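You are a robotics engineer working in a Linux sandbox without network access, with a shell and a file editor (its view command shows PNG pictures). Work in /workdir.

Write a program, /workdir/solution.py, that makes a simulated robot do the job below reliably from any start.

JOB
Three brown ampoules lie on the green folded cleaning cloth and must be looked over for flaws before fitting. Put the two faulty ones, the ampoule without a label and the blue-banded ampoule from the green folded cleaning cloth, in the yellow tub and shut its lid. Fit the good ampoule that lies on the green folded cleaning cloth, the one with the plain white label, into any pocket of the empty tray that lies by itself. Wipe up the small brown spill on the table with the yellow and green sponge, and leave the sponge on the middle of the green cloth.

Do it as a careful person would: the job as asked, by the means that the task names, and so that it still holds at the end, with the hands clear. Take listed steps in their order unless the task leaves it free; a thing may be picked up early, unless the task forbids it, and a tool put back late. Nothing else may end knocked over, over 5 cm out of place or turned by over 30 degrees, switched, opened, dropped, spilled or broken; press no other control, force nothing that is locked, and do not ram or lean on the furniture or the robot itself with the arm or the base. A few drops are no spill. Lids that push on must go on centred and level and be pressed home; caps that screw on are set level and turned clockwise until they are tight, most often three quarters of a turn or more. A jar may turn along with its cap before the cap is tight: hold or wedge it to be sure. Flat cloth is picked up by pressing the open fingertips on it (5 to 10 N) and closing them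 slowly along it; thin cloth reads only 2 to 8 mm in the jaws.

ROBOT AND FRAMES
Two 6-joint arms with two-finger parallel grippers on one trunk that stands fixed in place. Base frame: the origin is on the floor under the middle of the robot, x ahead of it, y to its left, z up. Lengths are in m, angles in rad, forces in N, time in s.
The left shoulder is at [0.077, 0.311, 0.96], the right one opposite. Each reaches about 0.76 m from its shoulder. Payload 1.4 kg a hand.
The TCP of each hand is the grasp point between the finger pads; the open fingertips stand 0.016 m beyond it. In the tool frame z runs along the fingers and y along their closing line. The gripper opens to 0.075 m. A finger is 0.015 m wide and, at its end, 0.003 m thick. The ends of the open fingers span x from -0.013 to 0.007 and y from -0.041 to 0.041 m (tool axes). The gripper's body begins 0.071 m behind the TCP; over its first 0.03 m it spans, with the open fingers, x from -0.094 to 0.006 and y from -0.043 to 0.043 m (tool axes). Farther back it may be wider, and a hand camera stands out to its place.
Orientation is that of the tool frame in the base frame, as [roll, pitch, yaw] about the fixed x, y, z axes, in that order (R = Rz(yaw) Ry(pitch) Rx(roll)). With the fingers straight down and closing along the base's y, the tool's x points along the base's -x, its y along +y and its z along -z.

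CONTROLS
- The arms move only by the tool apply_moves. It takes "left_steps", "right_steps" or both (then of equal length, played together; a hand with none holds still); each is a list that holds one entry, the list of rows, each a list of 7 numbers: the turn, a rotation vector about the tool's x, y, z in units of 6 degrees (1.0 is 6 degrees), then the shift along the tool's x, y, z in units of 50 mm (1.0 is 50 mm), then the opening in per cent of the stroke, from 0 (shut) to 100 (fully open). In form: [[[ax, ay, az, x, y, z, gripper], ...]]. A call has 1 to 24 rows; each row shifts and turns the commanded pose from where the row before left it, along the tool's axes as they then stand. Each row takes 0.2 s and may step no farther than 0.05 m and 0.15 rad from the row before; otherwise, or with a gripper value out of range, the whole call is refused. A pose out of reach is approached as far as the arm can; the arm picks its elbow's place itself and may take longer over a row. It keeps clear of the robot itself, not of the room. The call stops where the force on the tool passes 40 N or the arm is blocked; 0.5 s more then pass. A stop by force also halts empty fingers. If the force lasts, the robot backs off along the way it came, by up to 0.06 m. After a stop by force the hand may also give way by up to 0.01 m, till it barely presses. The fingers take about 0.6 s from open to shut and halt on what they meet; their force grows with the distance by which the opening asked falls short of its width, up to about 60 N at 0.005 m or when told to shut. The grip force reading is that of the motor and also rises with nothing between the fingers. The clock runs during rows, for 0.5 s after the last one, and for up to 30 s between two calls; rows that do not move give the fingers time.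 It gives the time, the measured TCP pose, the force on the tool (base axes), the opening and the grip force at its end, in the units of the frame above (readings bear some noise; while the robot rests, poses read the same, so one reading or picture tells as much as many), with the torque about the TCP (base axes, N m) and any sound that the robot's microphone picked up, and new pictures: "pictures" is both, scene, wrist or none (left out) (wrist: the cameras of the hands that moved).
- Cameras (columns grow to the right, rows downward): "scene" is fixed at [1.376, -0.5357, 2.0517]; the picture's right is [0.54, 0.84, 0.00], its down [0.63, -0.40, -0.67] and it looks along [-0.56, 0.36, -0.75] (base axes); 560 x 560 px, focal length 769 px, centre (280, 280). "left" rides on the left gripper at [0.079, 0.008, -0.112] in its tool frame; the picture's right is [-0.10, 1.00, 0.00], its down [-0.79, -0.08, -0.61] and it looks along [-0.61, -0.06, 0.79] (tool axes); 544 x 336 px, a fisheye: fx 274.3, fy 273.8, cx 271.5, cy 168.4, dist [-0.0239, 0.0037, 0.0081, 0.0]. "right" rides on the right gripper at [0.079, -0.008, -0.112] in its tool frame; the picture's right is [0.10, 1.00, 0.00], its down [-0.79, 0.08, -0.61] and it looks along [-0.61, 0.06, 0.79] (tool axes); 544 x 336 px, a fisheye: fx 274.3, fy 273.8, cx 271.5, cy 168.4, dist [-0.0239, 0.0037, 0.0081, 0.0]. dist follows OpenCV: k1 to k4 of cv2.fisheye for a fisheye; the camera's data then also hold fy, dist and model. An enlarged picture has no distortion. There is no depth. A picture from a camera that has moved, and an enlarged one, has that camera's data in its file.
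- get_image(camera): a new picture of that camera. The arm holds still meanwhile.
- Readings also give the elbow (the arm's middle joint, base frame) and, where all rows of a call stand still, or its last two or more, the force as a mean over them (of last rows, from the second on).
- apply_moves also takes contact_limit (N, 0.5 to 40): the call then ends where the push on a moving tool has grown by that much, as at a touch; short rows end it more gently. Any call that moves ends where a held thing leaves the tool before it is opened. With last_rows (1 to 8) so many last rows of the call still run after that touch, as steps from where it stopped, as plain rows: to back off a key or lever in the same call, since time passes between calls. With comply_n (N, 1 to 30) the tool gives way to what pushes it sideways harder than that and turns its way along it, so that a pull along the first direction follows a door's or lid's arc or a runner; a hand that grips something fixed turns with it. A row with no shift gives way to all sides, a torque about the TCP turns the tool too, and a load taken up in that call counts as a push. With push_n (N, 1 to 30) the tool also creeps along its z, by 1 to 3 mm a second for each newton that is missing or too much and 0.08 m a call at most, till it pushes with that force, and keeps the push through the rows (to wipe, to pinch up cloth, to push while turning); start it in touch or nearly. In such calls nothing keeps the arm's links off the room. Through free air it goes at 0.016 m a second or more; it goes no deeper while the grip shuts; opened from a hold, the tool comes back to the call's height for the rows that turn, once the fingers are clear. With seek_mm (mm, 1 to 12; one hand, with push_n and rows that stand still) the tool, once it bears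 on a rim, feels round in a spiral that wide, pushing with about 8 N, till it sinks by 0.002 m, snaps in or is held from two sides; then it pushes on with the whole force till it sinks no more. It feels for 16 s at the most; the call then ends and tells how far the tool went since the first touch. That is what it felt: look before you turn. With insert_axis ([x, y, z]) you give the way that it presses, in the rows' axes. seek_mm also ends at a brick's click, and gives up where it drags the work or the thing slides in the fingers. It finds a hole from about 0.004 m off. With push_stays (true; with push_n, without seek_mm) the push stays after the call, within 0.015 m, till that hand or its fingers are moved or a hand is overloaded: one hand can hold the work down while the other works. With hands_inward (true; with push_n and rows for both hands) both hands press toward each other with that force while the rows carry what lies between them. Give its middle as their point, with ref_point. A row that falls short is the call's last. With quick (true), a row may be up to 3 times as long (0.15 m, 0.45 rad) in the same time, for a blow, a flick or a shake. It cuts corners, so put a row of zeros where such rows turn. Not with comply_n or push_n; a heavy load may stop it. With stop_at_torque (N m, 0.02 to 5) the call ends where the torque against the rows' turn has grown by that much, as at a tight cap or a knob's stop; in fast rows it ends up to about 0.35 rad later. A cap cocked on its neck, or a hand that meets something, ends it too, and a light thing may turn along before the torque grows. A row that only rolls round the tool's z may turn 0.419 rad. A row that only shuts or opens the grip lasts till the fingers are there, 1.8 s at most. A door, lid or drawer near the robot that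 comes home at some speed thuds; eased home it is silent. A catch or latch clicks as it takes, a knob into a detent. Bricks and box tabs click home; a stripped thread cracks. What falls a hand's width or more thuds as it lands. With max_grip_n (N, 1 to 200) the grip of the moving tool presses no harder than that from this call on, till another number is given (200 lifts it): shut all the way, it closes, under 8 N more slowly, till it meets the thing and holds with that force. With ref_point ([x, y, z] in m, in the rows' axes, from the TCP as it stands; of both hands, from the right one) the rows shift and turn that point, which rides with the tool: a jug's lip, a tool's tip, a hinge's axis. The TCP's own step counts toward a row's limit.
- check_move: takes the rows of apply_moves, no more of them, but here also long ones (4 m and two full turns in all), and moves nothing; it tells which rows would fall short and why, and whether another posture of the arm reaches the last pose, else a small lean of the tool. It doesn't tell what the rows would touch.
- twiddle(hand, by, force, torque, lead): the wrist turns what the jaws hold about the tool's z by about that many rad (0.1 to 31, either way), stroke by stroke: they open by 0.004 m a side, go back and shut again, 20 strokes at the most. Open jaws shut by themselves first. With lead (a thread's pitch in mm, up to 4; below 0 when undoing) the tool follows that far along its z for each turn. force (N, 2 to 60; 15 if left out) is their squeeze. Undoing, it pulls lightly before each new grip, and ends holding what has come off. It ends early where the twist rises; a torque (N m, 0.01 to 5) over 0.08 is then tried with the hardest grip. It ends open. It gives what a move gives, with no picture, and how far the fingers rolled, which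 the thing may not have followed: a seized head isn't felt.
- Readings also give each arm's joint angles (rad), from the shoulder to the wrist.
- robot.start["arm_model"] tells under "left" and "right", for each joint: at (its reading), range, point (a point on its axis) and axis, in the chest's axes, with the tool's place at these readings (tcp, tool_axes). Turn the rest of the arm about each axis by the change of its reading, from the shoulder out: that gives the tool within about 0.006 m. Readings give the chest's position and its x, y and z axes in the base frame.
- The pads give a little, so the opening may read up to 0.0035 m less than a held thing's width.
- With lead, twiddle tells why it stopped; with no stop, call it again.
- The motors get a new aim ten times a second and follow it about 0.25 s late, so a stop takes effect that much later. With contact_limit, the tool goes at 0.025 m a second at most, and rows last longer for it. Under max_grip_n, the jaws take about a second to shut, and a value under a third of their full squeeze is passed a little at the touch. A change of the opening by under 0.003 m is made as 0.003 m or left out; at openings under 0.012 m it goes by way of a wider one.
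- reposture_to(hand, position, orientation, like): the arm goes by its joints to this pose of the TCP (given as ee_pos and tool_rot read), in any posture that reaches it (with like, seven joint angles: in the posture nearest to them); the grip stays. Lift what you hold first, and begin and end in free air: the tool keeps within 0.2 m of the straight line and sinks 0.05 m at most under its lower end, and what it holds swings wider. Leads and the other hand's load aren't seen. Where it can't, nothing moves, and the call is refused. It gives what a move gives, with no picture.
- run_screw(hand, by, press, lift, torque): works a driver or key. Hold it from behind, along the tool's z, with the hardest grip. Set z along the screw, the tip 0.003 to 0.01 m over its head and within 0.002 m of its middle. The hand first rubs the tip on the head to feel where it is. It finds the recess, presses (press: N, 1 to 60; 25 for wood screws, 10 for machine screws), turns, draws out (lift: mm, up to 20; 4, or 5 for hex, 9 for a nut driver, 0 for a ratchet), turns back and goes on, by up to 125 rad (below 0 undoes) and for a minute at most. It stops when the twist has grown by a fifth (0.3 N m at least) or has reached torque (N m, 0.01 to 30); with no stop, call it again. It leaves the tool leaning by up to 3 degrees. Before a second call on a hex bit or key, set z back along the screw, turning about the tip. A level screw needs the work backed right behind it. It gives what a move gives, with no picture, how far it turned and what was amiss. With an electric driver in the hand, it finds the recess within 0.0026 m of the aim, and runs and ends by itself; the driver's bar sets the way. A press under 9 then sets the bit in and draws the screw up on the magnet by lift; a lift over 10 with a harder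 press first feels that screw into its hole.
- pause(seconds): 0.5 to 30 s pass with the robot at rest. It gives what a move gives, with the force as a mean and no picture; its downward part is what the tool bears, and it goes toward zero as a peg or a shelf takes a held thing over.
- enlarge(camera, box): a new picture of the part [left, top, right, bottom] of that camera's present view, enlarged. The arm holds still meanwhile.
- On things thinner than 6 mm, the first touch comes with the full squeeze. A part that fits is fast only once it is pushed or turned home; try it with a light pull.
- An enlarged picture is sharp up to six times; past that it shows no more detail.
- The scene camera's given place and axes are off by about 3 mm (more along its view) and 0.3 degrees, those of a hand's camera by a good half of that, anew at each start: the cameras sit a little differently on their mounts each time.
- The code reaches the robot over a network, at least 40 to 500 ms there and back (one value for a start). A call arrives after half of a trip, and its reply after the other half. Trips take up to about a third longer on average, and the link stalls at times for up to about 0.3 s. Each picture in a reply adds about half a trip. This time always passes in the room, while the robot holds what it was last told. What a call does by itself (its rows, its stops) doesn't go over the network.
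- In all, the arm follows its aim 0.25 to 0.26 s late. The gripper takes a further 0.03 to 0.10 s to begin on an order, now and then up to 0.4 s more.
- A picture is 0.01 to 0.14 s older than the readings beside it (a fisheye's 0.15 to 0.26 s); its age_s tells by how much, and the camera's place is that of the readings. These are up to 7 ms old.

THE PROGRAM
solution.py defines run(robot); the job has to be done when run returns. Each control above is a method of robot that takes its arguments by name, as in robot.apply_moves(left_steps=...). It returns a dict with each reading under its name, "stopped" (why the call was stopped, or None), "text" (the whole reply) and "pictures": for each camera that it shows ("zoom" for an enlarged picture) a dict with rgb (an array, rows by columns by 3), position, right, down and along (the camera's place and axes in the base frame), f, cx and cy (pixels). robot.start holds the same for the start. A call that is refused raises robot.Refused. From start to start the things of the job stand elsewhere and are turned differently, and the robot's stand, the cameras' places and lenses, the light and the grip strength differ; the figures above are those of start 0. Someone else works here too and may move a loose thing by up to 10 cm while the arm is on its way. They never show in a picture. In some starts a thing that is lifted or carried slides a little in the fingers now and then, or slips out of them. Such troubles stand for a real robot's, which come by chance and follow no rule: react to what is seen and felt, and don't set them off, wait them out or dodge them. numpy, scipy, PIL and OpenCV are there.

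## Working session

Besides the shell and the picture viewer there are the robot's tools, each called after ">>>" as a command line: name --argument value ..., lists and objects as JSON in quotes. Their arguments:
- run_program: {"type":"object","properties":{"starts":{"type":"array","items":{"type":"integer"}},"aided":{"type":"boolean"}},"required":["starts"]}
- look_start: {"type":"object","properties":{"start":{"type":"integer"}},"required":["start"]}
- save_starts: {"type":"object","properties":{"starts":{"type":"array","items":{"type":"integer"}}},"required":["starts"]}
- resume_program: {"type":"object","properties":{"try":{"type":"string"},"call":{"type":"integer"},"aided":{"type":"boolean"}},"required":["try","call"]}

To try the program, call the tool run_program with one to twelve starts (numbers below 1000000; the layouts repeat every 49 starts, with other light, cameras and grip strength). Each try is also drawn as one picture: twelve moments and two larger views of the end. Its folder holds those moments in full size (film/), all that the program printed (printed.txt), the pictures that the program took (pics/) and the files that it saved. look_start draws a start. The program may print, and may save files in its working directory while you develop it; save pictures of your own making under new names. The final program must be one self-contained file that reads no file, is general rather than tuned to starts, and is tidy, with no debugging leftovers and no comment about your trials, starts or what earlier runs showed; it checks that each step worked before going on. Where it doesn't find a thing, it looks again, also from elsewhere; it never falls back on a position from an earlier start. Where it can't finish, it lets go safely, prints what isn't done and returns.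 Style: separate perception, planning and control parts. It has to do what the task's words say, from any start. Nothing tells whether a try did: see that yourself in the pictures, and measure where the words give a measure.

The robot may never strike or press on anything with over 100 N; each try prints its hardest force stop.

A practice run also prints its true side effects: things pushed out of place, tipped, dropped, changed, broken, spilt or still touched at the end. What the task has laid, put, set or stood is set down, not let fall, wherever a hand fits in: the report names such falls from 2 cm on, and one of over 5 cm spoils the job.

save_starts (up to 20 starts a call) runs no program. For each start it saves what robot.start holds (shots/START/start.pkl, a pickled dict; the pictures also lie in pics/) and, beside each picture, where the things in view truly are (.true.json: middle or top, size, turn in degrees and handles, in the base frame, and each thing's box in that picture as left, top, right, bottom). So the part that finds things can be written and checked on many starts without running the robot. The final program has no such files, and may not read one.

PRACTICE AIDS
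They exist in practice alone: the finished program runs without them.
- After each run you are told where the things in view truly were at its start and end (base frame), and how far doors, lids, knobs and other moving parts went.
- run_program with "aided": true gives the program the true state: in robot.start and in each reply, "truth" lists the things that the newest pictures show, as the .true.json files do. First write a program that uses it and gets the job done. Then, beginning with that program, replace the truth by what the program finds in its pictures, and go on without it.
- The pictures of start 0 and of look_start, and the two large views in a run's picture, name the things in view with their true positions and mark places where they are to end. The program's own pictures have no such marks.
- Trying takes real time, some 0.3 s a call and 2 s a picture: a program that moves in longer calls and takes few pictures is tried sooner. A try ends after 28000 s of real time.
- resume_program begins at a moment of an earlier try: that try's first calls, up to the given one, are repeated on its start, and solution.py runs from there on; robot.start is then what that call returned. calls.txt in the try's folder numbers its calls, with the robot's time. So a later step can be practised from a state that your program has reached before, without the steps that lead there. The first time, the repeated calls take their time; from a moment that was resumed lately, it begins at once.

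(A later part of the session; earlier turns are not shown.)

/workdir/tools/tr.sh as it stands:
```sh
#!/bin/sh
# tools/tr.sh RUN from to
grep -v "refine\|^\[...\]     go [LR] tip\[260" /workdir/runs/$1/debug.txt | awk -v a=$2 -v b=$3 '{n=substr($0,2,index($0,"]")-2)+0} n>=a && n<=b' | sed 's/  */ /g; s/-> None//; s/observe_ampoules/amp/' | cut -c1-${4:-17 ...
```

```bash
cd /workdir && ls runs | tail -15 && wc -l src/*.py && tools/tr.sh 042_start196030 0 400 200 | grep -v "go [LR]" | head -150
```

```text
041_start147028
041_start147029
041_start95292
042_start147011
042_start147018
042_start147029
042_start196005
042_start196016
042_start196025
042_start196030
042_start196031
042_start196038
042_start196041
042_start196044
042_start95292
     9 src/a_head.py
   161 src/b1_geometry.py
    97 src/b2_shapes.py
   129 src/c_camera.py
   300 src/d_finding.py
   157 src/d_world.py
   401 src/e_planning.py
   164 src/f_control.py
   583 src/g_job.py
  2001 total
[ 0] > take_stock 
[ 1] sight #0 -> {cloth[404, 165, 720] y0} 
[ 1] sight #0 -> {tub[462, -192, 720] y-180 lid120} 
[ 1] sight #0 -> {tray[341, -32, 720] y-0} 
[ 1] sight #0 -> {sponge[422, -359, 720] y-61} 
[ 1] sight #0 -> {spill[500, 360, 720] y0} 
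[ 2] > inspect R tray
[ 5] sight #1 -> {tub[463, -186, 720] y-181 lid120, tray[341, -24, 720] y-1} 
[ 6] sight #2 -> {tray[343, -24, 720] y-1} 
[ 8] > inspect L tray
[ 11] sight #4 -> {tray[338, -47, 720] y-0} 
[ 12] sight #5 -> {tray[338, -46, 720] y-0} 
[ 12] > inspect R tray
[ 16] sight #6 -> {tub[464, -187, 720] y-181 lid120, tray[341, -24, 720] y-1} 
[ 17] sight #7 -> {tray[343, -24, 720] y-1} 
[ 17] sight #3 -> {tray[340, -32, 720] y-0} 
[ 17] learn  left[ -1. 19. -28. 62. 60. 5.]
[ 17] learn  right[ 7. -30. 29. 4. -52. -4.]
[ 17] sight #3 -> {cloth[405, 166, 720] y0} 
[ 17] sight #3 -> {tub[462, -192, 720] y-180 lid120} 
[ 17] sight #3 -> {tray[341, -32, 720] y-0} 
[ 17] sight #3 -> {sponge[422, -359, 720] y-61} 
[ 17] > inspect R tub
[ 20] sight #8 -> {tub[463, -197, 720] y-181 lid121} 
[ 20] PRINT done: find the things
[ 20] > discard bare
[ 20] > find_ampoule bare
[ 24] sight #9 -> {cloth[388, 170, 720] y0, spill[588, 367, 720] y0, tray[339, -30, 720] y-1} 
[ 25] amp #10 bare -> True {ampoule[395, 174, 745] y-0, ampoule[394, 120, 745] y-0, ampoule[397, 224, 745] y-0}
[ 25] > pick L bare
[ 26] grip L 0.032  0.0317 tip[380, 175, 816] t7
[ 29] amp #11 bare -> True {ampoule[395, 174, 745] y-0, ampoule[394, 120, 745] y-0, ampoule[395, 228, 745] y0}
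[ 37] lower L tip[386, 228, 754] t6 0.033 -> True tip[389, 228, 741] t7 F[4.8, -2.6, 9.1]
[ 38] grip L 0 15  0.0092 tip[388, 233, 740] t7
[ 43] tub_is_below L -> True 
[ 47] grip L 0.019  0.0191 tip[456, -205, 800] t60
[ 49] PRINT done: put the ampoule without a label in the tub
[ 49] > discard blue
[ 49] > find_ampoule blue
[ 52] sight #13 -> {cloth[389, 171, 720] y0, tray[340, -29, 720] y-0} 
[ 53] amp #14 blue -> True {ampoule[396, 121, 745] y-2, ampoule[396, 175, 745] y-1}
[ 53] > pick L blue
[ 54] grip L 0.032  0.0323 tip[366, 185, 823] t8
[ 57] amp #15 blue -> True {ampoule[396, 121, 745] y-2, ampoule[395, 176, 745] y-0}
[ 67] lower L tip[386, 176, 754] t6 0.033 -> True tip[389, 175, 740] t6 F[4.1, -1.9, 7.1]
[ 68] grip L 0 15  0.0096 tip[389, 181, 740] t7
[ 73] tub_is_below L -> True 
[ 75] grip L 0.019  0.0188 tip[457, -205, 802] t60
[ 77] PRINT done: put the blue-banded ampoule in the tub
[ 77] > shut_lid 
[ 77] > inspect R tub
[ 82] sight #17 -> {tub[463, -196, 720] y-181 lid122} 
[ 82] > push_lid R Plan(1.0) 1.05 0.009
[ 83] grip R 0 15  0.0 tip[401, -210, 947] t7
[ 88] > inspect R tub
[ 91] sight #18 -> {tub[461, -197, 720] y-181 lid52} 
[ 91] > push_lid R Plan(0.7) 0 0.009
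[ 92] grip R 0 15  0.0 tip[400, -212, 943] t6
[ 96] ! ['heard: click']
[ 96] lower R tip[484, -197, 832] t10 0.036 0.009 -> True tip[481, -197, 826] t10 F[1.9, 1.0, 0.7]
[ 97] > inspect R tub
[100] sight #19 -> {tub[459, -196, 720] y-181 lid0} 
[100] PRINT done: shut the tub's lid
[100] > fit_good_ampoule 
[100] > find_ampoule plain
[104] sight #20 -> {cloth[390, 172, 720] y0, tray[340, -32, 720] y-0} 
[105] amp #21 plain -> True {ampoule[395, 117, 745] y-2}
[105] > inspect L tray
[108] sight #22 -> {tray[340, -35, 720] y-0} 
[108] > pick L plain
[109] grip L 0.032  0.0317 tip[317, -5, 816] t7
[112] amp #23 plain -> True {ampoule[394, 118, 745] y-1}
[120] lower L tip[391, 118, 754] t0 0.033 -> True tip[389, 119, 740] t0 F[-0.4, 0.4, 4.8]
[121] grip L 0 15  0.0096 tip[389, 122, 739] t1
[125] sight #24 -> {cloth[378, 141, 720] y0, tub[470, -200, 720] y-182 lid5, tray[341, -36, 720] y1} 
[126] sight #25 -> {tray[339, -35, 720] y0} 
[127] sight_heel L -> [-19.6, -8.2, 25.4] est [1.3, -8.3, 38.1] held [-4.1, -1.4, 13.0] -1
[132] sight #27 -> {tray[340, -36, 720] y0} 
[133] sight_heel L -> [-20.9, -8.7, 13.6] est [-0.3, -8.8, 26.7] held [-4.4, -1.3, 14.7] -2
[138] sight #29 -> {tray[340, -36, 720] y0} 
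[139] sight_heel L -> [-20.8, -6.5, 10.5] est [-1.0, -6.4, 24.7] held [-5.1, -1.4, 14.4] -0
[142] sight #31 -> {tray[340, -35, 720] y0} 
[143] sight_heel L -> [-20.6, -7.6, 4.4] est [0.1, -7.7, 17.3] held [-4.9, -1.4, 15.5] -2
[144] grip L 0.021  0.0215 tip[336, -41, 735] t22
[147] sight #33 -> {tray[340, -35, 720] y0} 
[148] lies_seated #34 -> True 
[148] PRINT done: fit the good ampoule into the tray
[148] > wipe 
[148] > inspect L cloth
[151] sight #35 -> {cloth[389, 168, 720] y0, tray[344, -29, 720] y-0} 
[151] > inspect R sponge
[155] sight #36 -> {tub[457, -192, 720] y-181 lid-0, sponge[412, -360, 720] y-62} 
[155] > pick R sponge
[156] grip R 0.075  0.0749 tip[372, -349, 871] t6
[159] sight #37 -> {sponge[412, -361, 720] y-62} 
[162] sight #38 -> {sponge[413, -361, 720] y-62} 
[162] sponge_shift R -> [0.1, 0.5, 0.0] 
[187] lower R tip[413, -361, 731] t6 0.03 -> True tip[411, -360, 718] t6 F[0.4, -0.6, 7.5]
[189] grip R 0 9  0.0508 tip[412, -361, 726] t6
[190] > lay_aside R
[194] > lay R Plan(15.2)
[203] lower R tip[450, 20, 737] t6 0.033 -> True tip[450, 20, 728] t6 F[4.9, 4.7, 4.4]
[205] grip R 0.075  0.0746 tip[450, 21, 730] t6
[206] > inspect L sponge
[210] sight #41 -> {tray[338, -23, 720] y-0, sponge[450, 25, 720] y-45} 
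[210] > inspect L spill
[213] sight #42 -> {spill[558, 373, 720] y0} 
[213] > pick L sponge
[214] grip L 0.075  0.0749 tip[552, 365, 814] t7
[217] sight #43 -> {tray[338, -31, 720] y-0, sponge[449, 22, 720] y-45} 
[220] sight #44 -> {tray[339, -22, 720] y0, sponge[448, 23, 720] y-45} 
[220] sponge_shift L -> [-1.1, 0.3, 0.0] 
[246] lower L tip[448, 23, 731] t18 0.03 -> True tip[447, 22, 720] t17 F[-6.8, 4.3, 3.3]
[248] grip L 0 9  0.0498 tip[450, 20, 730] t18
[249] opening (0.047, 0.075)
[255] lower L tip[549, 434, 739] t18 0.036 -> True tip[553, 434, 743] t19 F[0.8, -0.7, 4.2]
[262] spill_left #45 -> (0.00018, [608.4, 365.9, 720.0], True) 
[262] PRINT trouble: the spill is out of reach
[262] > recover 
[263] > wipe 
[263] > lay_aside L
[267] > lay L Plan(14.9)
[274] lower L tip[440, -20, 737] t18 0.033 -> True tip[439, -22, 726] t18 F[1.9, -0.6, 4.8]
[276] grip L 0.075  0.0749 tip[438, -20, 724] t18
[277] > inspect R sponge
[281] sight #48 -> {cloth[408, 124, 720] y7, tray[337, -34, 720] y-1, sponge[459, -17, 720] y29} 
[281] > inspect L spill
[285] sight #49 -> {spill[617, 375, 720] y0} 
[285] > pick L sponge
[286] grip L 0.075  0.0749 tip[562, 359, 810] t13
[289] sight #50 -> {cloth[407, 122, 720] y7, tub[462, -188, 720] y-181 lid-1, sponge[457, -12, 720] y30} 
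[292] sight #51 -> {cloth[407, 121, 720] y7, tub[462, -186, 720] y-182 lid-1, sponge[456, -10, 720] y30} 
[292] sponge_shift L -> [-0.4, 1.1, 0.0] 
[316] lower L tip[456, -10, 731] t24 0.03 -> True tip[456, -10, 722] t24 F[1.1, -2.2, 5.5]
[318] grip L 0 9  0.0502 tip[458, -9, 730] t24
[325] lower L tip[609, 436, 739] t24 0.036 -> True tip[615, 437, 745] t25 F[0.2, -0.5, 5.2]
[332] spill_left #52 -> (0.00194, [609.8, 385.3, 720.0], True) 
[344] lower L tip[600, 446, 739] t24 0.036 -> True tip[603, 447, 720] t25 F[-11.3, -3.0, 3.5]
[351] spill_left #53 -> (2.4e-05, [658.8, 365.3, 720.0], True) 
[351] PRINT trouble: the spill is out of reach
[351] > recover 
[352] > wipe 
[352] > lay_aside L
[356] > lay L Plan(14.8)
[365] lower L tip[440, -20, 737] t24 0.033 -> True tip[441, -21, 724] t24 F[-0.8, 1.2, 3.7]
[367] grip L 0.075  0.0749 tip[441, -21, 725] t24
[368] > inspect R sponge
[372] sight #56 -> {cloth[410, 124, 720] y7, sponge[448, -25, 720] y31} 
[372] > inspect L spill
[376] sight #57 -> {} 
```

```bash
cd /workdir && ls runs/042_start196030 runs/042_start196030/film && cat runs/042_start196030/printed.txt | tail -30
```

```text
runs/042_start196030:
calls.txt
debug.txt
film
film.png
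log.pkl
pics
printed.txt
solution.py

runs/042_start196030/film:
00_0s.png
01_35s.png
02_80s.png
03_133s.png
04_218s.png
05_318s.png
06_499s.png
07_590s.png
08_636s.png
09_707s.png
10_873s.png
11_967s.png
done: find the things
done: put the ampoule without a label in the tub
done: put the blue-banded ampoule in the tub
done: shut the tub's lid
done: fit the good ampoule into the tray
  trouble: the spill is out of reach
  trouble: the spill is out of reach
  trouble: the spill was not found
  trouble: the spill is out of reach
  trouble: some of the spill is left
NOT DONE: wipe up the spill (some of the spill is left)
  trouble: the sponge lies off the middle of the cloth
done: leave the sponge on the middle of the cloth
done: clear the hands
```

View /workdir/runs/042_start196030/film.png

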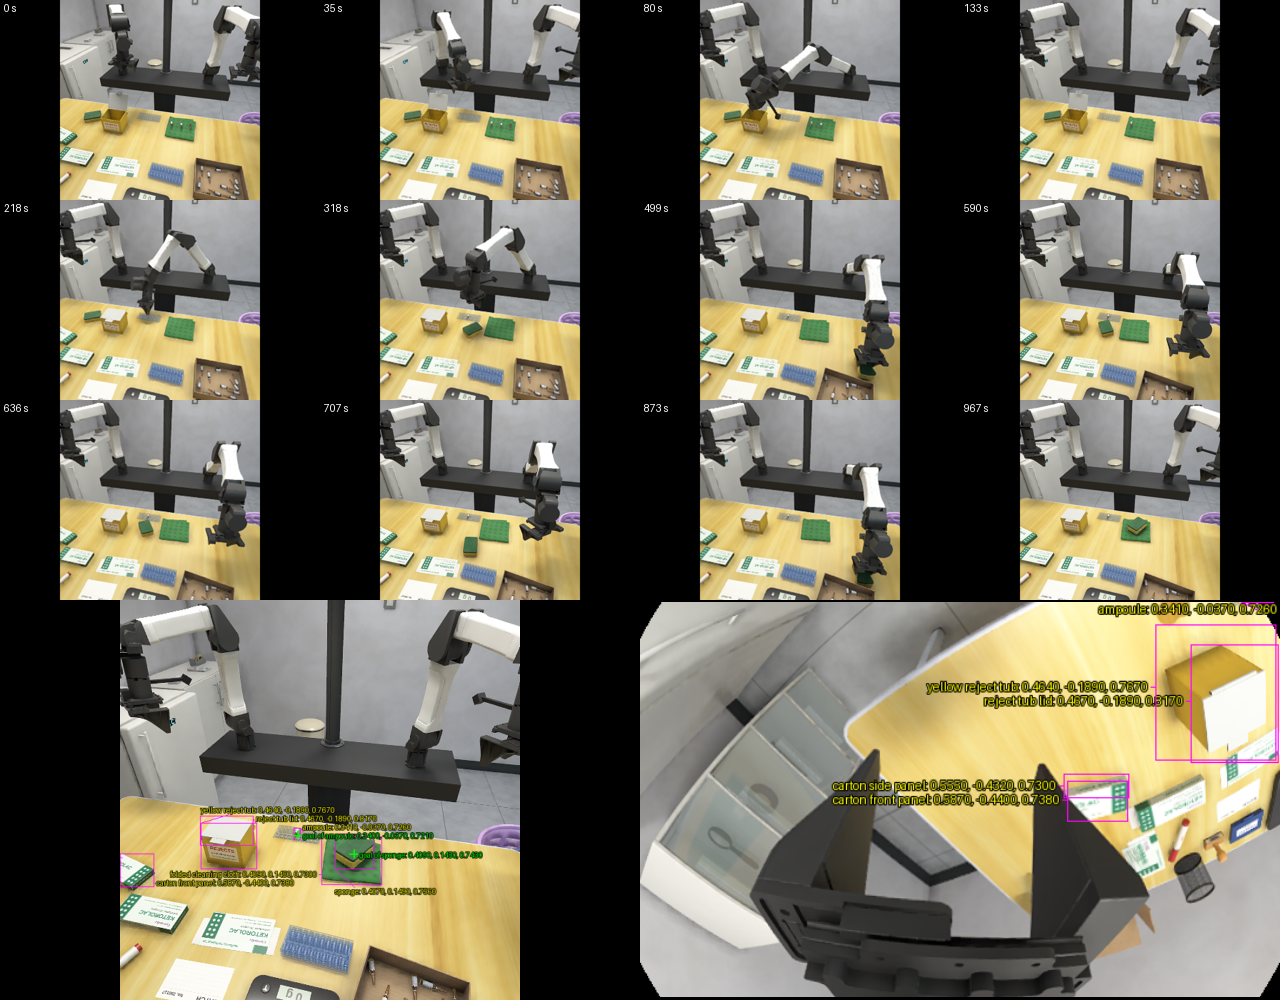

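```bash
cd /workdir && cat src/d_world.py && cat src/d_finding.py
```

```text
# =============================================================================
# Perception: what is known of the things
# =============================================================================

NAMES = ("cloth", "tub", "tray", "sponge", "spill")
LABELS = {"bare", "blue", "plain"}
LID_OPEN = np.radians(120)


class World:
    """The things by name, kept up to date from pictures. Ampoules go by their labels."""

    def __init__(self):
        self.things, self.put_away = {}, set()

    def covers(self, name, places, margin=0.0):
        """Whether places lie over the cloth, the tray or the tub."""
        thing, half = self.things[name], {"cloth": CLOTH_HALF, "tray": TRAY_HALF, "tub": TUB_HALF}[name]
        local = (places[..., :2] - thing.position[:2]) @ thing.pose[:2, :2]
        return np.all(np.abs(local) < np.add(half, margin), axis=-1)

    def _match_sponge(self, shot, guess, reach):
        """The best match, as (score, thing), on the table or on the cloth."""
        on_table = replace(guess, position=np.append(guess.position[:2], TABLE_Z), ground="table")
        matches = search(shot, on_table, reach, allowed=lambda places: ~self.covers("cloth", places, 0.02))
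        if reach and self.covers("cloth", guess.position, 0.06):
            on_cloth = replace(guess, position=self.things["cloth"].position + CLOTH_HEIGHT * UP, ground="cloth")
            matches += search(shot, on_cloth, 0.09)
        return max(matches, key=lambda match: match[0])

    @staticmethod
    def _match_tub(shot, guess, reach):
        """The best match, as (score, thing); the fingers may hide so much that only the known pose fits."""
        score, found = search(shot, guess, reach)[0]
        (known,), (shares,), _ = refine(shot, [guess])
        if shares[0] < 0.55 or shares[0] < confirmation(shot, found)[0] - 0.1:
            return score, found
        return max(search(shot, known, 0.005)[0][0], 0.55), known

    def _match(self, shot, guess, reach, lid_moved):
        if guess.kind == "sponge" and "cloth" in self.things:
            return self._match_sponge(shot, guess, reach)
        if guess.kind != "tub" or reach is None:
            return search(shot, guess, reach)[0]
        score, tub = self._match_tub(shot, guess, reach)
        return self._match_tub(shot, replace(tub, lid=lid_angle(shot, tub)), reach) if lid_moved else (score, tub)

    def sight(self, shot, guesses, reach, lid_moved=False):
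        """Find and fit things near their guesses. Returns those that the picture confirms; sets the shot's slant."""
        matches = {name: self._match(shot, guess, reach, lid_moved) for name, guess in guesses.items()}
        matches = {name: match for name, match in matches.items() if match[0] > SURE_MATCH[match[1].kind]}
        found = {name: thing for name, (_, thing) in matches.items() if not parts_of(thing)}
        sharp = [name for name in matches if name not in found]
        if sharp:
            fitted, shares, slant = refine(shot, [matches[name][1] for name in sharp])
            qualities = [max(share.mean(), share[0]) for share in shares]       # a white lid often has no outline
            good = {name: thing for name, thing, quality in zip(sharp, fitted, qualities)
                    if quality > 0.35 and quality + matches[name][0] > 1.15}
            if good and shot.wrist is not None:
                before = shot.camera.project([thing.position for thing in found.values()] or np.zeros((0, 3)))
                shot.take_slant(slant)
                found = {name: replace(thing, position=shot.camera.cast(pixel, thing.position[2]))
                         for (name, thing), pixel in zip(found.items(), before)}
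            found.update(good)
        if "tray" in found:                 # the pockets' wide ends face the robot
            found["tray"] = replace(found["tray"], yaw=wrap(found["tray"].yaw, np.pi))
        return found

    def survey(self, shot, names):
        """Search a whole picture for things. Returns the names that are still missing."""
        missing = []
        for name in names:
            guess = self.things.get(name) or Thing(name, TABLE_Z * UP, lid=LID_OPEN)
            found = self.sight(shot, {name: guess}, None)
            self.things.update(found)
            missing += [name] * (not found)
        return missing

    def observe(self, shot, target=None, lid_moved=False):
        """Bring the things near a hand's camera up to date. Returns the names that were seen."""
        def in_view(point):
            return np.linalg.norm(point - camera.pose[:3, 3]) < 0.4 and camera.sees(camera.project(point), 20)

        camera = shot.camera
        guesses = {name: thing for name, thing in self.things.items()
                   if name in NAMES and (name == target or in_view(thing.position))}
        found = self.sight(shot, guesses, 0.12, lid_moved)
        self.things.update(found)
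        return set(found)

    def notice_moves(self, shot):
        """Take over from the fixed camera what has clearly been moved."""
        for name in NAMES[:-1]:
            if name in self.things:
                thing = self.sight(shot, {name: self.things[name]}, 0.14).get(name)
                if thing and np.linalg.norm(thing.position - self.things[name].position) > 0.035:
                    self.things[name] = thing

    def _label_of(self, shot, ampoule):
        """An ampoule's label; where the view is too flat to read it, that of the one last seen at its place."""
        if abs(unit(ampoule.position - shot.camera.pose[:3, 3]) @ ampoule.pose[:3, 0]) < 0.72:
            return read_label(shot, ampoule)
        for label, known in self.things.items():
            along, across, _ = np.abs(carry(np.linalg.inv(ampoule.pose), known.position))
            if known.kind == "ampoule" and along < 0.03 and across < 0.02:
                return label
        return None

    def observe_ampoules(self, shot, near, reach, wanted):
        """Find the ampoules around a place and read their labels. Returns whether `wanted` is among them."""
        levels = [("cloth", CLOTH_HEIGHT, None),
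                  ("plastic", TRAY_HEIGHT - 0.005, lambda places: self.covers("tray", places, 0.003)),
                  ("table", 0.0, lambda places: ~self.covers("tray", places, 0.003))]
        if self.things["tub"].lid < 0.2:
            levels.append(("plastic", TUB_HEIGHT + LID_THICKNESS, lambda places: self.covers("tub", places)))
        for ground, height, allowed in levels:
            guess = Thing("ampoule", np.append(near[:2], TABLE_Z + height + AMPOULE_RADIUS), ground=ground)
            matches = [thing for score, thing in search(shot, guess, reach, 3, allowed)[::-1]
                       if score > SURE_AMPOULE[ground]]
            if matches:
                fitted, shares, slant = refine(shot, matches)
                shot.take_slant(slant)
                seen = {self._label_of(shot, thing): thing for thing, share in zip(fitted, shares)
                        if share.mean() > (0.4 if ground == "plastic" else 0.3)}
                self.things.update({label: thing for label, thing in seen.items()
                                    if label == wanted or label in LABELS - self.put_away and ground == "cloth"})
                if wanted in seen:
                    return True
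        return False

    def free_places(self, shots, radius):
        """Places, as rows of x, y, z, around which the pictures show `radius` of bare wood."""
        cell = 0.005
        grid = np.stack(np.meshgrid(*(np.arange(a, b, cell) for a, b in NEAR_AREA.T), indexing="ij"), axis=-1)
        bare = np.any([shot.top_view(shot.colours["wood"], grid, TABLE_Z) > 0.4 for shot in shots], axis=0)
        room = cell * ndimage.distance_transform_edt(np.pad(ndimage.binary_closing(bare), 1))[1:-1, 1:-1]
        places = grid[::2, ::2][room[::2, ::2] > radius]
        if "spill" in self.things:
            places = places[np.linalg.norm(places - self.things["spill"].position[:2], axis=1) > radius + 0.03]
        return np.column_stack([places, np.full(len(places), TABLE_Z)])


def spill_left(shot, spill):
    """The area of the spill that a picture still shows, its middle, and whether its place is in plain view."""
    cell = 0.002
    grid = spill.position[:2] + np.stack(np.meshgrid(*[span(-0.08, 0.08, cell)] * 2, indexing="ij"), axis=-1)
    tea, wood = (shot.top_view(shot.colours[colour], grid, TABLE_Z) > 0.4 for colour in ("tea", "wood"))
    bare = ndimage.binary_fill_holes(ndimage.binary_opening(wood | tea))
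    red, _, light = (view - ndimage.median_filter(view, 17) for view in
                     (shot.top_view(tone, grid, TABLE_Z) for tone in np.moveaxis(shot.tones, -1, 0)))
    away = np.linalg.norm(grid - spill.position[:2], axis=-1)
    stain = (tea | (light < -0.09) & (red > 0.03)) & ndimage.binary_erosion(bare, iterations=3) & (away < 0.055)
    stain = ndimage.binary_opening(stain, np.ones((2, 2)))
    middle = np.append(grid[stain].mean(axis=0), TABLE_Z) if stain.any() else spill.position
    return stain.sum() * cell ** 2, middle, bare[away < 0.04].mean() > 0.97


# =============================================================================
# Perception: finding things in a picture and fitting their outlines
# =============================================================================

WORK_AREA = np.array([[0.20, -0.56], [0.80, 0.42]])
NEAR_AREA = np.array([[0.20, -0.45], [0.62, 0.42]])      # where low work within easy reach lies
SYMMETRY = {"cloth": np.pi / 2, "sponge": np.pi, "tray": np.pi, "spill": 0.0, "tub": 2 * np.pi, "ampoule": 2 * np.pi}
SURE_MATCH = {"cloth": 0.6, "sponge": 0.65, "tray": 0.6, "spill": 0.5, "tub": 0.45}
SURE_AMPOULE = {"cloth": 0.55, "table": 0.65, "plastic": 0.5}      # by the ground that it lies on
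RIM_SWELL = 0.025       # the glass's glow makes an ampoule look this much nearer than it is
SPONGE_COLOURS = {"table": "green", "cloth": "scourer"}
AMPOULE_COLOURS = {"cloth": ("on cloth", "green", "not green"),      # ground: inside, around, within the outline
                   "table": ("not wood", "wood", "not wood"), "plastic": ("glass", "not glass", "glass")}


def patches_of(thing):
    """What a thing looks like from afar: (colour, weight, points on one level)."""
    if thing.kind == "cloth":
        return [("green", 1, sheet_of(CLOTH_HALF, CLOTH_HEIGHT, 0.005, 0.008)),
                ("not green", 0.4, rim_of(CLOTH_HALF, CLOTH_HEIGHT / 2, 0.003, 0.012))]
    if thing.kind == "sponge":
        top = SPONGE_COLOURS[thing.ground]
        return [(top, 1, sheet_of(SPONGE_HALF, SPONGE_HEIGHT, 0.003, 0.003)),
                ("not " + top, 1, rim_of(SPONGE_HALF, SPONGE_HEIGHT - 0.003, 0.003, 0.008))]
    if thing.kind == "tray":
        return [("plastic", 1, sheet_of(TRAY_HALF, TRAY_HEIGHT, 0.003, 0.003)),
                ("wood", 1, rim_of(TRAY_HALF, TRAY_HEIGHT, 0.003, 0.009))]
    if thing.kind == "spill":
        ring = heading(np.arange(48) * np.pi / 24)
        return [("tea", 1, np.vstack([ring * r for r in (0.004, 0.009, 0.014)])), ("wood", 0.6, ring * 0.034)]
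    if thing.kind == "tub":
        across = span(0.005 - LID_HALF_WIDTH, LID_HALF_WIDTH - 0.005, 0.003)
        lid = [carry(lid_frame(thing.lid), lattice([out], across, [0.002])) for out in (0.02, 0.05, 0.08)]
        return ([("tub", 1, rim_of(TUB_HALF, z, 0.003, -0.005)) for z in (0.006, 0.045, 0.089)]
                + [("lid", 0.5, row) for row in lid])
    inside, around, _ = AMPOULE_COLOURS[thing.ground]
    body = lattice(span(-0.023, 0.002, 0.001), span(-0.0035, 0.0035, 0.001), [0])
    if inside == "glass":
        body = body[(np.abs(body[:, 0] + 0.011) > 0.0095) & (np.abs(body[:, 1]) < 0.003)]      # leaves out the label
    beside = np.vstack([lattice(span(-0.024, 0.002, 0.001), [-0.0085, 0.0085], [0]),
                        lattice(span(0.008, 0.026, 0.001), [-0.0055, 0.0055], [0]),
                        lattice([-0.033, 0.030], span(-0.005, 0.005, 0.001), [0])])
    head = lattice(span(0.008, 0.022, 0.001), [-0.001, 0, 0.001], [0])
    return [(inside, 1, body), (inside, 0.6, head), (around, 1.6, beside)]


def parts_of(thing):
    """A thing's convex parts that have a sharp outline: (colour, corners in the base frame)."""
    parts = []
    if thing.kind == "sponge":
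        half = SPONGE_HALF * np.add(thing.swell, 1)
        parts = [(SPONGE_COLOURS[thing.ground], block(half, SPONGE_HEIGHT - 0.006, SPONGE_HEIGHT, 0.005))]
    elif thing.kind == "tray":
        parts = [("pale", block(TRAY_HALF, TRAY_HEIGHT - TRAY_SKIRT, TRAY_HEIGHT))]
    elif thing.kind == "tub":
        parts = [("mustard", block(TUB_HALF, 0.0, TUB_HEIGHT)), ("white", lid_corners(thing.lid))]
    elif thing.kind == "ampoule":
        body = AMPOULE_FOOT if thing.ground == "plastic" else AMPOULE_BODY
        glow = [0, 0.0008 * (thing.ground == "table")]         # the glass's rim looks like the wood
        parts = [(AMPOULE_COLOURS[thing.ground][2], revolved(profile - glow)) for profile in (body, AMPOULE_HEAD)]
    return [(colour, carry(thing.pose, corners)) for colour, corners in parts]


def search(shot, thing, reach=None, count=1, allowed=None):
    """The best matches, as (score, thing), within `reach` of where `thing` lay or else anywhere.

    `allowed(places)` tells where it can lie at all.
    """
    cell = 0.0012 if thing.kind == "ampoule" else 0.003
    low, high = NEAR_AREA if thing.kind in ("cloth", "tray", "spill") else WORK_AREA
    if reach is not None:
        low, high = np.clip([thing.position[:2] - reach, thing.position[:2] + reach], low, high)
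    patches = patches_of(thing)
    pad = int(max(np.linalg.norm(points[:, :2], axis=1).max() for _, _, points in patches) / cell) + 2
    axes = [np.arange(a - pad * cell, b + (pad + 1) * cell, cell) for a, b in zip(low, high)]
    grid = np.stack(np.meshgrid(*axes, indexing="ij"), axis=-1)
    views = [shot.top_view(2 * shot.colours[colour] - 1, grid, thing.position[2] + points[0, 2])
             for colour, _, points in patches]
    total, period = sum(weight for _, weight, _ in patches), SYMMETRY[thing.kind]
    best, best_yaw = np.full(grid.shape[:2], -1.0), np.zeros(grid.shape[:2])
    for yaw in thing.yaw + (wrap(np.arange(0, period - 0.01, np.pi / 24), period) if period else np.zeros(1)):
        score = 0
        for view, (_, weight, points) in zip(views, patches):
            kernel = np.zeros((2 * pad + 1,) * 2, np.float32)
            np.add.at(kernel, tuple(pad + np.round(points @ turn(yaw * UP)[:2].T / cell).astype(int).T), 1)
            score = score + cv2.filter2D(view, -1, kernel * (weight / total / max(len(points), 1)), borderType=0)
        if thing.kind == "tub" and reach:       # with its lid down it looks much the same from all sides
            score = score - min(0.3 * abs(yaw - thing.yaw), 0.12 + 0.02 * abs(yaw - thing.yaw))
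        best_yaw[score > best] = yaw
        best = np.maximum(best, score)
    best[np.any((grid < low - cell) | (grid > high + cell), axis=-1)] = -1
    if allowed:
        best[~allowed(grid)] = -1
    found = []
    for _ in range(count):
        index = np.unravel_index(best.argmax(), best.shape)
        position, yaw = np.append(grid[index], thing.position[2]), best_yaw[index]
        found.append((best[index], replace(thing, position=position, yaw=yaw)))
        best[np.all(np.abs((grid - grid[index]) @ turn(yaw * UP)[:2, :2]) < (0.045, 0.009), axis=-1)] = -1
    return found


def silhouette(camera, pose, corners, count):
    """Samples along a convex part's silhouette: weights on its corners, pixels and outward normals."""
    hull = cv2.convexHull(camera.project(corners, pose).astype(np.float32), returnPoints=False).ravel()
    after = np.roll(hull, -1)
    ends = np.cumsum(np.linalg.norm(corners[after] - corners[hull], axis=1))
    along = np.interp((np.arange(count) + 0.5) / count * ends[-1], np.append(0, ends), np.arange(len(hull) + 1))
    edge, share = along.astype(int), along % 1
    weights = np.zeros((count, len(corners)))
    weights[np.arange(count), hull[edge]] += 1 - share
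    weights[np.arange(count), after[edge]] += share
    points = weights @ corners
    pixels = camera.project(points, pose)
    tangent = unit(camera.project(points + 1e-4 * unit(corners[after[edge]] - corners[hull[edge]]), pose) - pixels)
    return weights, pixels, tangent[:, ::-1] * [1, -1]


def find_edges(shot, colour, pixels, normals, reach):
    """Along each normal, within `reach` pixels: where the colour ends, how clearly, and whether it is in view."""
    offsets = np.arange(-int(reach) - 5, int(reach) + 6, dtype=float)
    track = pixels[:, None] + offsets[:, None] * normals[:, None]
    seen = sample(shot.clear, track) > 0.99
    step = ndimage.correlate1d(sample(shot.colours[colour], track), np.array([1, 1, 1, 0, 0, 0, -1, -1, -1]) / 3)
    step *= ndimage.minimum_filter1d(seen, 7) & (np.abs(offsets) <= reach)
    peak = np.argmax(step * np.exp(-0.5 * (offsets / (reach + 1)) ** 2), axis=1)
    change = np.linalg.norm(np.gradient(sample(shot.tones, track), axis=1) * [1.5, 1.0, 0.3], axis=-1)
    pull = change ** 4 * (np.abs(offsets - offsets[peak, None]) <= 2) + 1e-12 * (offsets == offsets[peak, None])
    return pull @ offsets / pull.sum(axis=1), step[np.arange(len(peak)), peak], seen[:, len(offsets) // 2]


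def overlapped(outlines, normals):
    """For all samples on convex outlines: whether they lie within another outline, which may hide them."""
    beyond = np.einsum("nk,pmk->npm", outlines.reshape(-1, 2), normals) - np.sum(outlines * normals, axis=-1)
    within = beyond.max(axis=-1) < 1.5
    within[np.arange(len(within)), np.repeat(np.arange(len(outlines)), outlines.shape[1])] = False
    return within.any(axis=1)


def fit_outline(shot, scene, spread, reaches, expected=0.0, count=110):
    """Fit parameters so that the silhouettes lie on the picture's edges.

    `scene(parameters)` gives the camera's pose and the convex parts; the parameters start at zero and
    should lie within `spread` of `expected`. `reaches` (m) are the ever narrower bands searched for edges.
    Returns the parameters and, for each part, the share of its visible outline that the picture confirms.
    """
    camera, spread, values = shot.camera, np.asarray(spread), np.zeros(len(spread))
    for reach in (*reaches, reaches[-1]):
        pose, parts = scene(values)
        scale = camera.focal[0] / np.linalg.norm(parts[0][1].mean(axis=0) - pose[:3, 3])
        band = max(reach * scale, 2.0)
        weights, outlines, edges = [], [], []
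        for colour, corners in parts:
            mix, pixels, normals = silhouette(camera, pose, corners, count)
            offset, strength, seen = find_edges(shot, colour, pixels, normals, band)
            weights.append(mix)
            outlines.append(pixels)
            edges.append((normals, np.sum(pixels * normals, axis=1) + offset, strength, seen))
        normals, target, strength, seen = (np.concatenate(column) for column in zip(*edges))

        def misfit(trial):
            trial_pose, trial_parts = scene(trial)
            points = np.vstack([mix @ corners for mix, (_, corners) in zip(weights, trial_parts)])
            return np.sum(camera.project(points, trial_pose) * normals, axis=1) - target

        for _ in range(4):
            error = misfit(values)
            slope = np.column_stack([misfit(values + 1e-3 * row) - error for row in np.diag(spread)]) / 1e-3
            trust = 0.25 * ramp(strength, 0.25, 0.6) / (1 + (error / (0.35 * band)) ** 2) ** 2
            trust *= min(1.0, (reaches[-1] * scale + 2) / band) ** 2
            values = values - spread * np.linalg.solve(slope.T @ (trust[:, None] * slope) + np.eye(len(spread)),
                                                       slope.T @ (trust * error) + (values - expected) / spread)
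    confirmed = (strength > 0.3) & (np.abs(misfit(values)) < 0.6 * band)
    seen &= confirmed | ~overlapped(np.array(outlines), normals.reshape(-1, count, 2))
    confirmed, seen = (flags.reshape(-1, count).sum(axis=1) for flags in (confirmed, seen))
    return values, confirmed / np.maximum(seen, 0.4 * count)


def refine(shot, things):
    """Fit things that lie level, and with them the slant of the hand that took the picture.

    Returns the fitted things, for each how well the picture confirms its parts, and the slant.
    """
    def moved(values):
        return [replace(thing, position=thing.position + [x, y, 0], yaw=thing.yaw + yaw, lid=thing.lid + shape[0],
                        swell=np.multiply(shape, 1.0 if thing.ground == "cloth" else 0.15))
                for thing, (x, y, yaw, *shape) in zip(things, values[3:].reshape(-1, 5))]

    def scene(values):
        return shot.pose_with(shot.slant + values[:3]), [part for thing in moved(values) for part in parts_of(thing)]

    expected = np.append(-shot.slant, np.zeros(5 * len(things)))
    reaches = (0.012, 0.008, 0.004, 0.002, 0.0012)
    if things[0].kind == "ampoule":
        reaches = (0.003, 0.002, 0.001, 0.0006) if things[0].ground == "cloth" else (0.003, 0.002, 0.0012)
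    if any(thing.kind in ("tub", "tray") for thing in things):
        spread = [shot.tilt_doubt + 1e-5] * 2 + [0.004]
    elif things[0].kind == "sponge" or things[0].ground == "cloth":      # their outlines tell little of the tilt
        spread = [0.006, 0.006, 0.003]
    else:                                   # too faint an outline to tell the slant by
        spread, expected = [1e-5] * 3, 0.0
    spread += [0.02, 0.02, 0.2, 0.1, 0.1] * len(things)
    values, confirmed = fit_outline(shot, scene, spread, reaches, expected)
    ends = np.cumsum([len(parts_of(thing)) for thing in things])
    return moved(values), np.split(confirmed, ends[:-1]), shot.slant + values[:3]


def confirmation(shot, thing):
    """How well the picture confirms each part of a thing, once it is fitted."""
    return refine(shot, [thing])[1][0]


def track_tub(shot, tub):
    """The tub as a picture from close above shows it, and the hand's slant; None if it is not about there."""
    shifts = [np.zeros(3), *(0.012 * heading(np.arange(6) * np.pi / 3))]
    fits = [refine(shot, [replace(tub, position=tub.position + shift)]) for shift in shifts]
    (fitted,), (shares,), slant = max(fits, key=lambda fit: fit[1][0].sum())
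    there = shares.mean() > 0.33 and np.linalg.norm(fitted.position - tub.position) < 0.025
    return replace(fitted, lid=tub.lid) if there else None, slant


def lid_angle(shot, tub):
    """The opening at which the lid of a located tub covers the most white and its free edges show most clearly."""
    white = (2 * shot.colours["white"] - 1) * shot.clear
    face = (0.1 * shot.camera.focal[0] / np.linalg.norm(tub.position + 0.1 * UP - shot.camera.pose[:3, 3])) ** 2
    change = np.concatenate(np.gradient(shot.tones * np.float32([1.5, 1, 1]), axis=(0, 1)), axis=-1)
    contrast = ramp(np.linalg.norm(change, axis=-1), 0.02, 0.08)
    rim = lattice([0, LID_LENGTH], [-LID_HALF_WIDTH, LID_HALF_WIDTH], [LID_THICKNESS / 2])[[0, 2, 3, 1]]
    edges = np.linspace(rim[:-1], rim[1:], 28, axis=1)[:, 2:-2]

    def score(angle):
        outline = shot.camera.project(carry(tub.pose, lid_corners(angle))).round().astype(np.int32)
        covered = cv2.fillConvexPoly(np.zeros_like(white), cv2.convexHull(outline), 1)
        pixels = shot.camera.project(carry(tub.pose @ lid_frame(angle), edges))
        normals, seen = unit(pixels[:, -1:] - pixels[:, :1])[..., ::-1] * [1, -1], sample(shot.clear, pixels)
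        shown = np.max([np.sum(seen * sample(contrast, pixels + k * normals), axis=1) for k in range(-3, 4)], axis=0)
        return np.sum(white * covered) / face + (shown.sum() + 3) / (seen.sum() + 8) - 0.1 * abs(angle - tub.lid)

    return max(np.radians(np.arange(0, 126, 3)), key=score)


def read_label(shot, ampoule):
    """'bare', 'blue' or 'plain', from the colours along the side of the body that faces the camera."""
    facing = unit((shot.camera.pose[:3, 3] - ampoule.position) @ ampoule.pose[:3, :3] * [0, 1, 1])
    around = turn(span(-0.9, 0.9, 0.1)[:, None] * [1, 0, 0]) @ facing * AMPOULE_RADIUS
    along = span(-0.024, -0.004, 0.0004)
    pixels = shot.camera.project(carry(ampoule.pose, along[:, None, None] * [1, 0, 0] + around))
    band = ndimage.uniform_filter1d(sample(shot.colours["blue"], pixels).mean(axis=1), 4).max()
    paper = sample(shot.colours["paper"], pixels)[along > -0.015].mean()
    return "blue" if band > 0.4 else "plain" if paper > 0.45 else "bare"


def fit_ampoule(shot, lens, guess, play, parts):
    """Fit a labelled ampoule by two parts, foot and head. `lens` (the camera's pose) and `guess` share their axes.

    `play` tells how far the guess may be off along x, y and z and about y.
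    Returns the pose and how well the picture confirms each part.
    """
    def moved(pose, values):
        return frame(pose[:3, 3] + values[..., :3], turn(values[..., 3:] * [0, 1, 0]) @ pose[:3, :3])

    steps = (0.001, 0.001, 0.0015, 0.075)
    trials = moved(guess, lattice(*(span(-most, most, step) for most, step in zip(play, steps))))
    score = 0
    for (colour, corners), weight in zip(parts, (1.0, 0.8)):
        mix, _, normals = silhouette(shot.camera, lens, carry(guess, corners), 32)
        pixels = shot.camera.project(carry(trials, mix @ corners), lens)
        for side in (1, -1):
            shown = sample(shot.colours[colour], pixels - side * 0.006 * shot.camera.focal[0] * normals)
            score = score + side * weight * shown.mean(axis=1)
    best = trials[np.argmax(score)]

    def scene(values):
        return lens, [(colour, carry(moved(best, values), corners)) for colour, corners in parts]

    spread = np.clip(play, 1e-5, [0.003, 0.002, 0.003, 0.1])
    values, confirmed = fit_outline(shot, scene, spread, (0.0015, 0.001, 0.0005))
    return moved(best, values), confirmed


def fit_held(shot, held):
    """The pose, in the tool's axes, of the ampoule between the fingers; as before if its foot is not in plain view."""
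    parts = [("amber", revolved(AMPOULE_FOOT)), ("rust", revolved(AMPOULE_HEAD))]
    pose, (foot, _) = fit_ampoule(shot, shot.mount, held, (0.012, 0.002, 0.006, 0.45), parts)
    ray, former = pose[:3, 3] - shot.mount[:3, 3], held[:3, 3] - shot.mount[:3, 3]
    depth = (np.linalg.norm(ray) * (1 + RIM_SWELL) + former @ unit(ray)) / 2       # one picture tells depth poorly
    return frame(shot.mount[:3, 3] + depth * unit(ray), pose[:3, :3]) if foot > 0.65 else held


def lies_seated(shot, tray, pocket):
    """Whether the picture shows an ampoule that lies flat in this pocket of the tray."""
    foot = revolved(AMPOULE_FOOT)
    foot = foot[foot[:, 2] > -0.0015]       # the tray hides the underside
    parts = [("amber", foot), ("amber", revolved(AMPOULE_HEAD))]
    lens, seat = np.linalg.inv(tray.pose) @ shot.camera.pose, frame([0, pocket, SEATED_HEIGHT])
    pose, shares = fit_ampoule(shot, lens, seat, (0.015, 0.004, 0.0, 0.25), parts)
    along, across, slope = pose[0, 3], pose[1, 3] - pocket, np.degrees(pose[2, 0])
    return shares.mean() > 0.35 and -0.002 < along < 0.0033 and abs(across) < 0.002 and -5.5 < slope < 2.7
```

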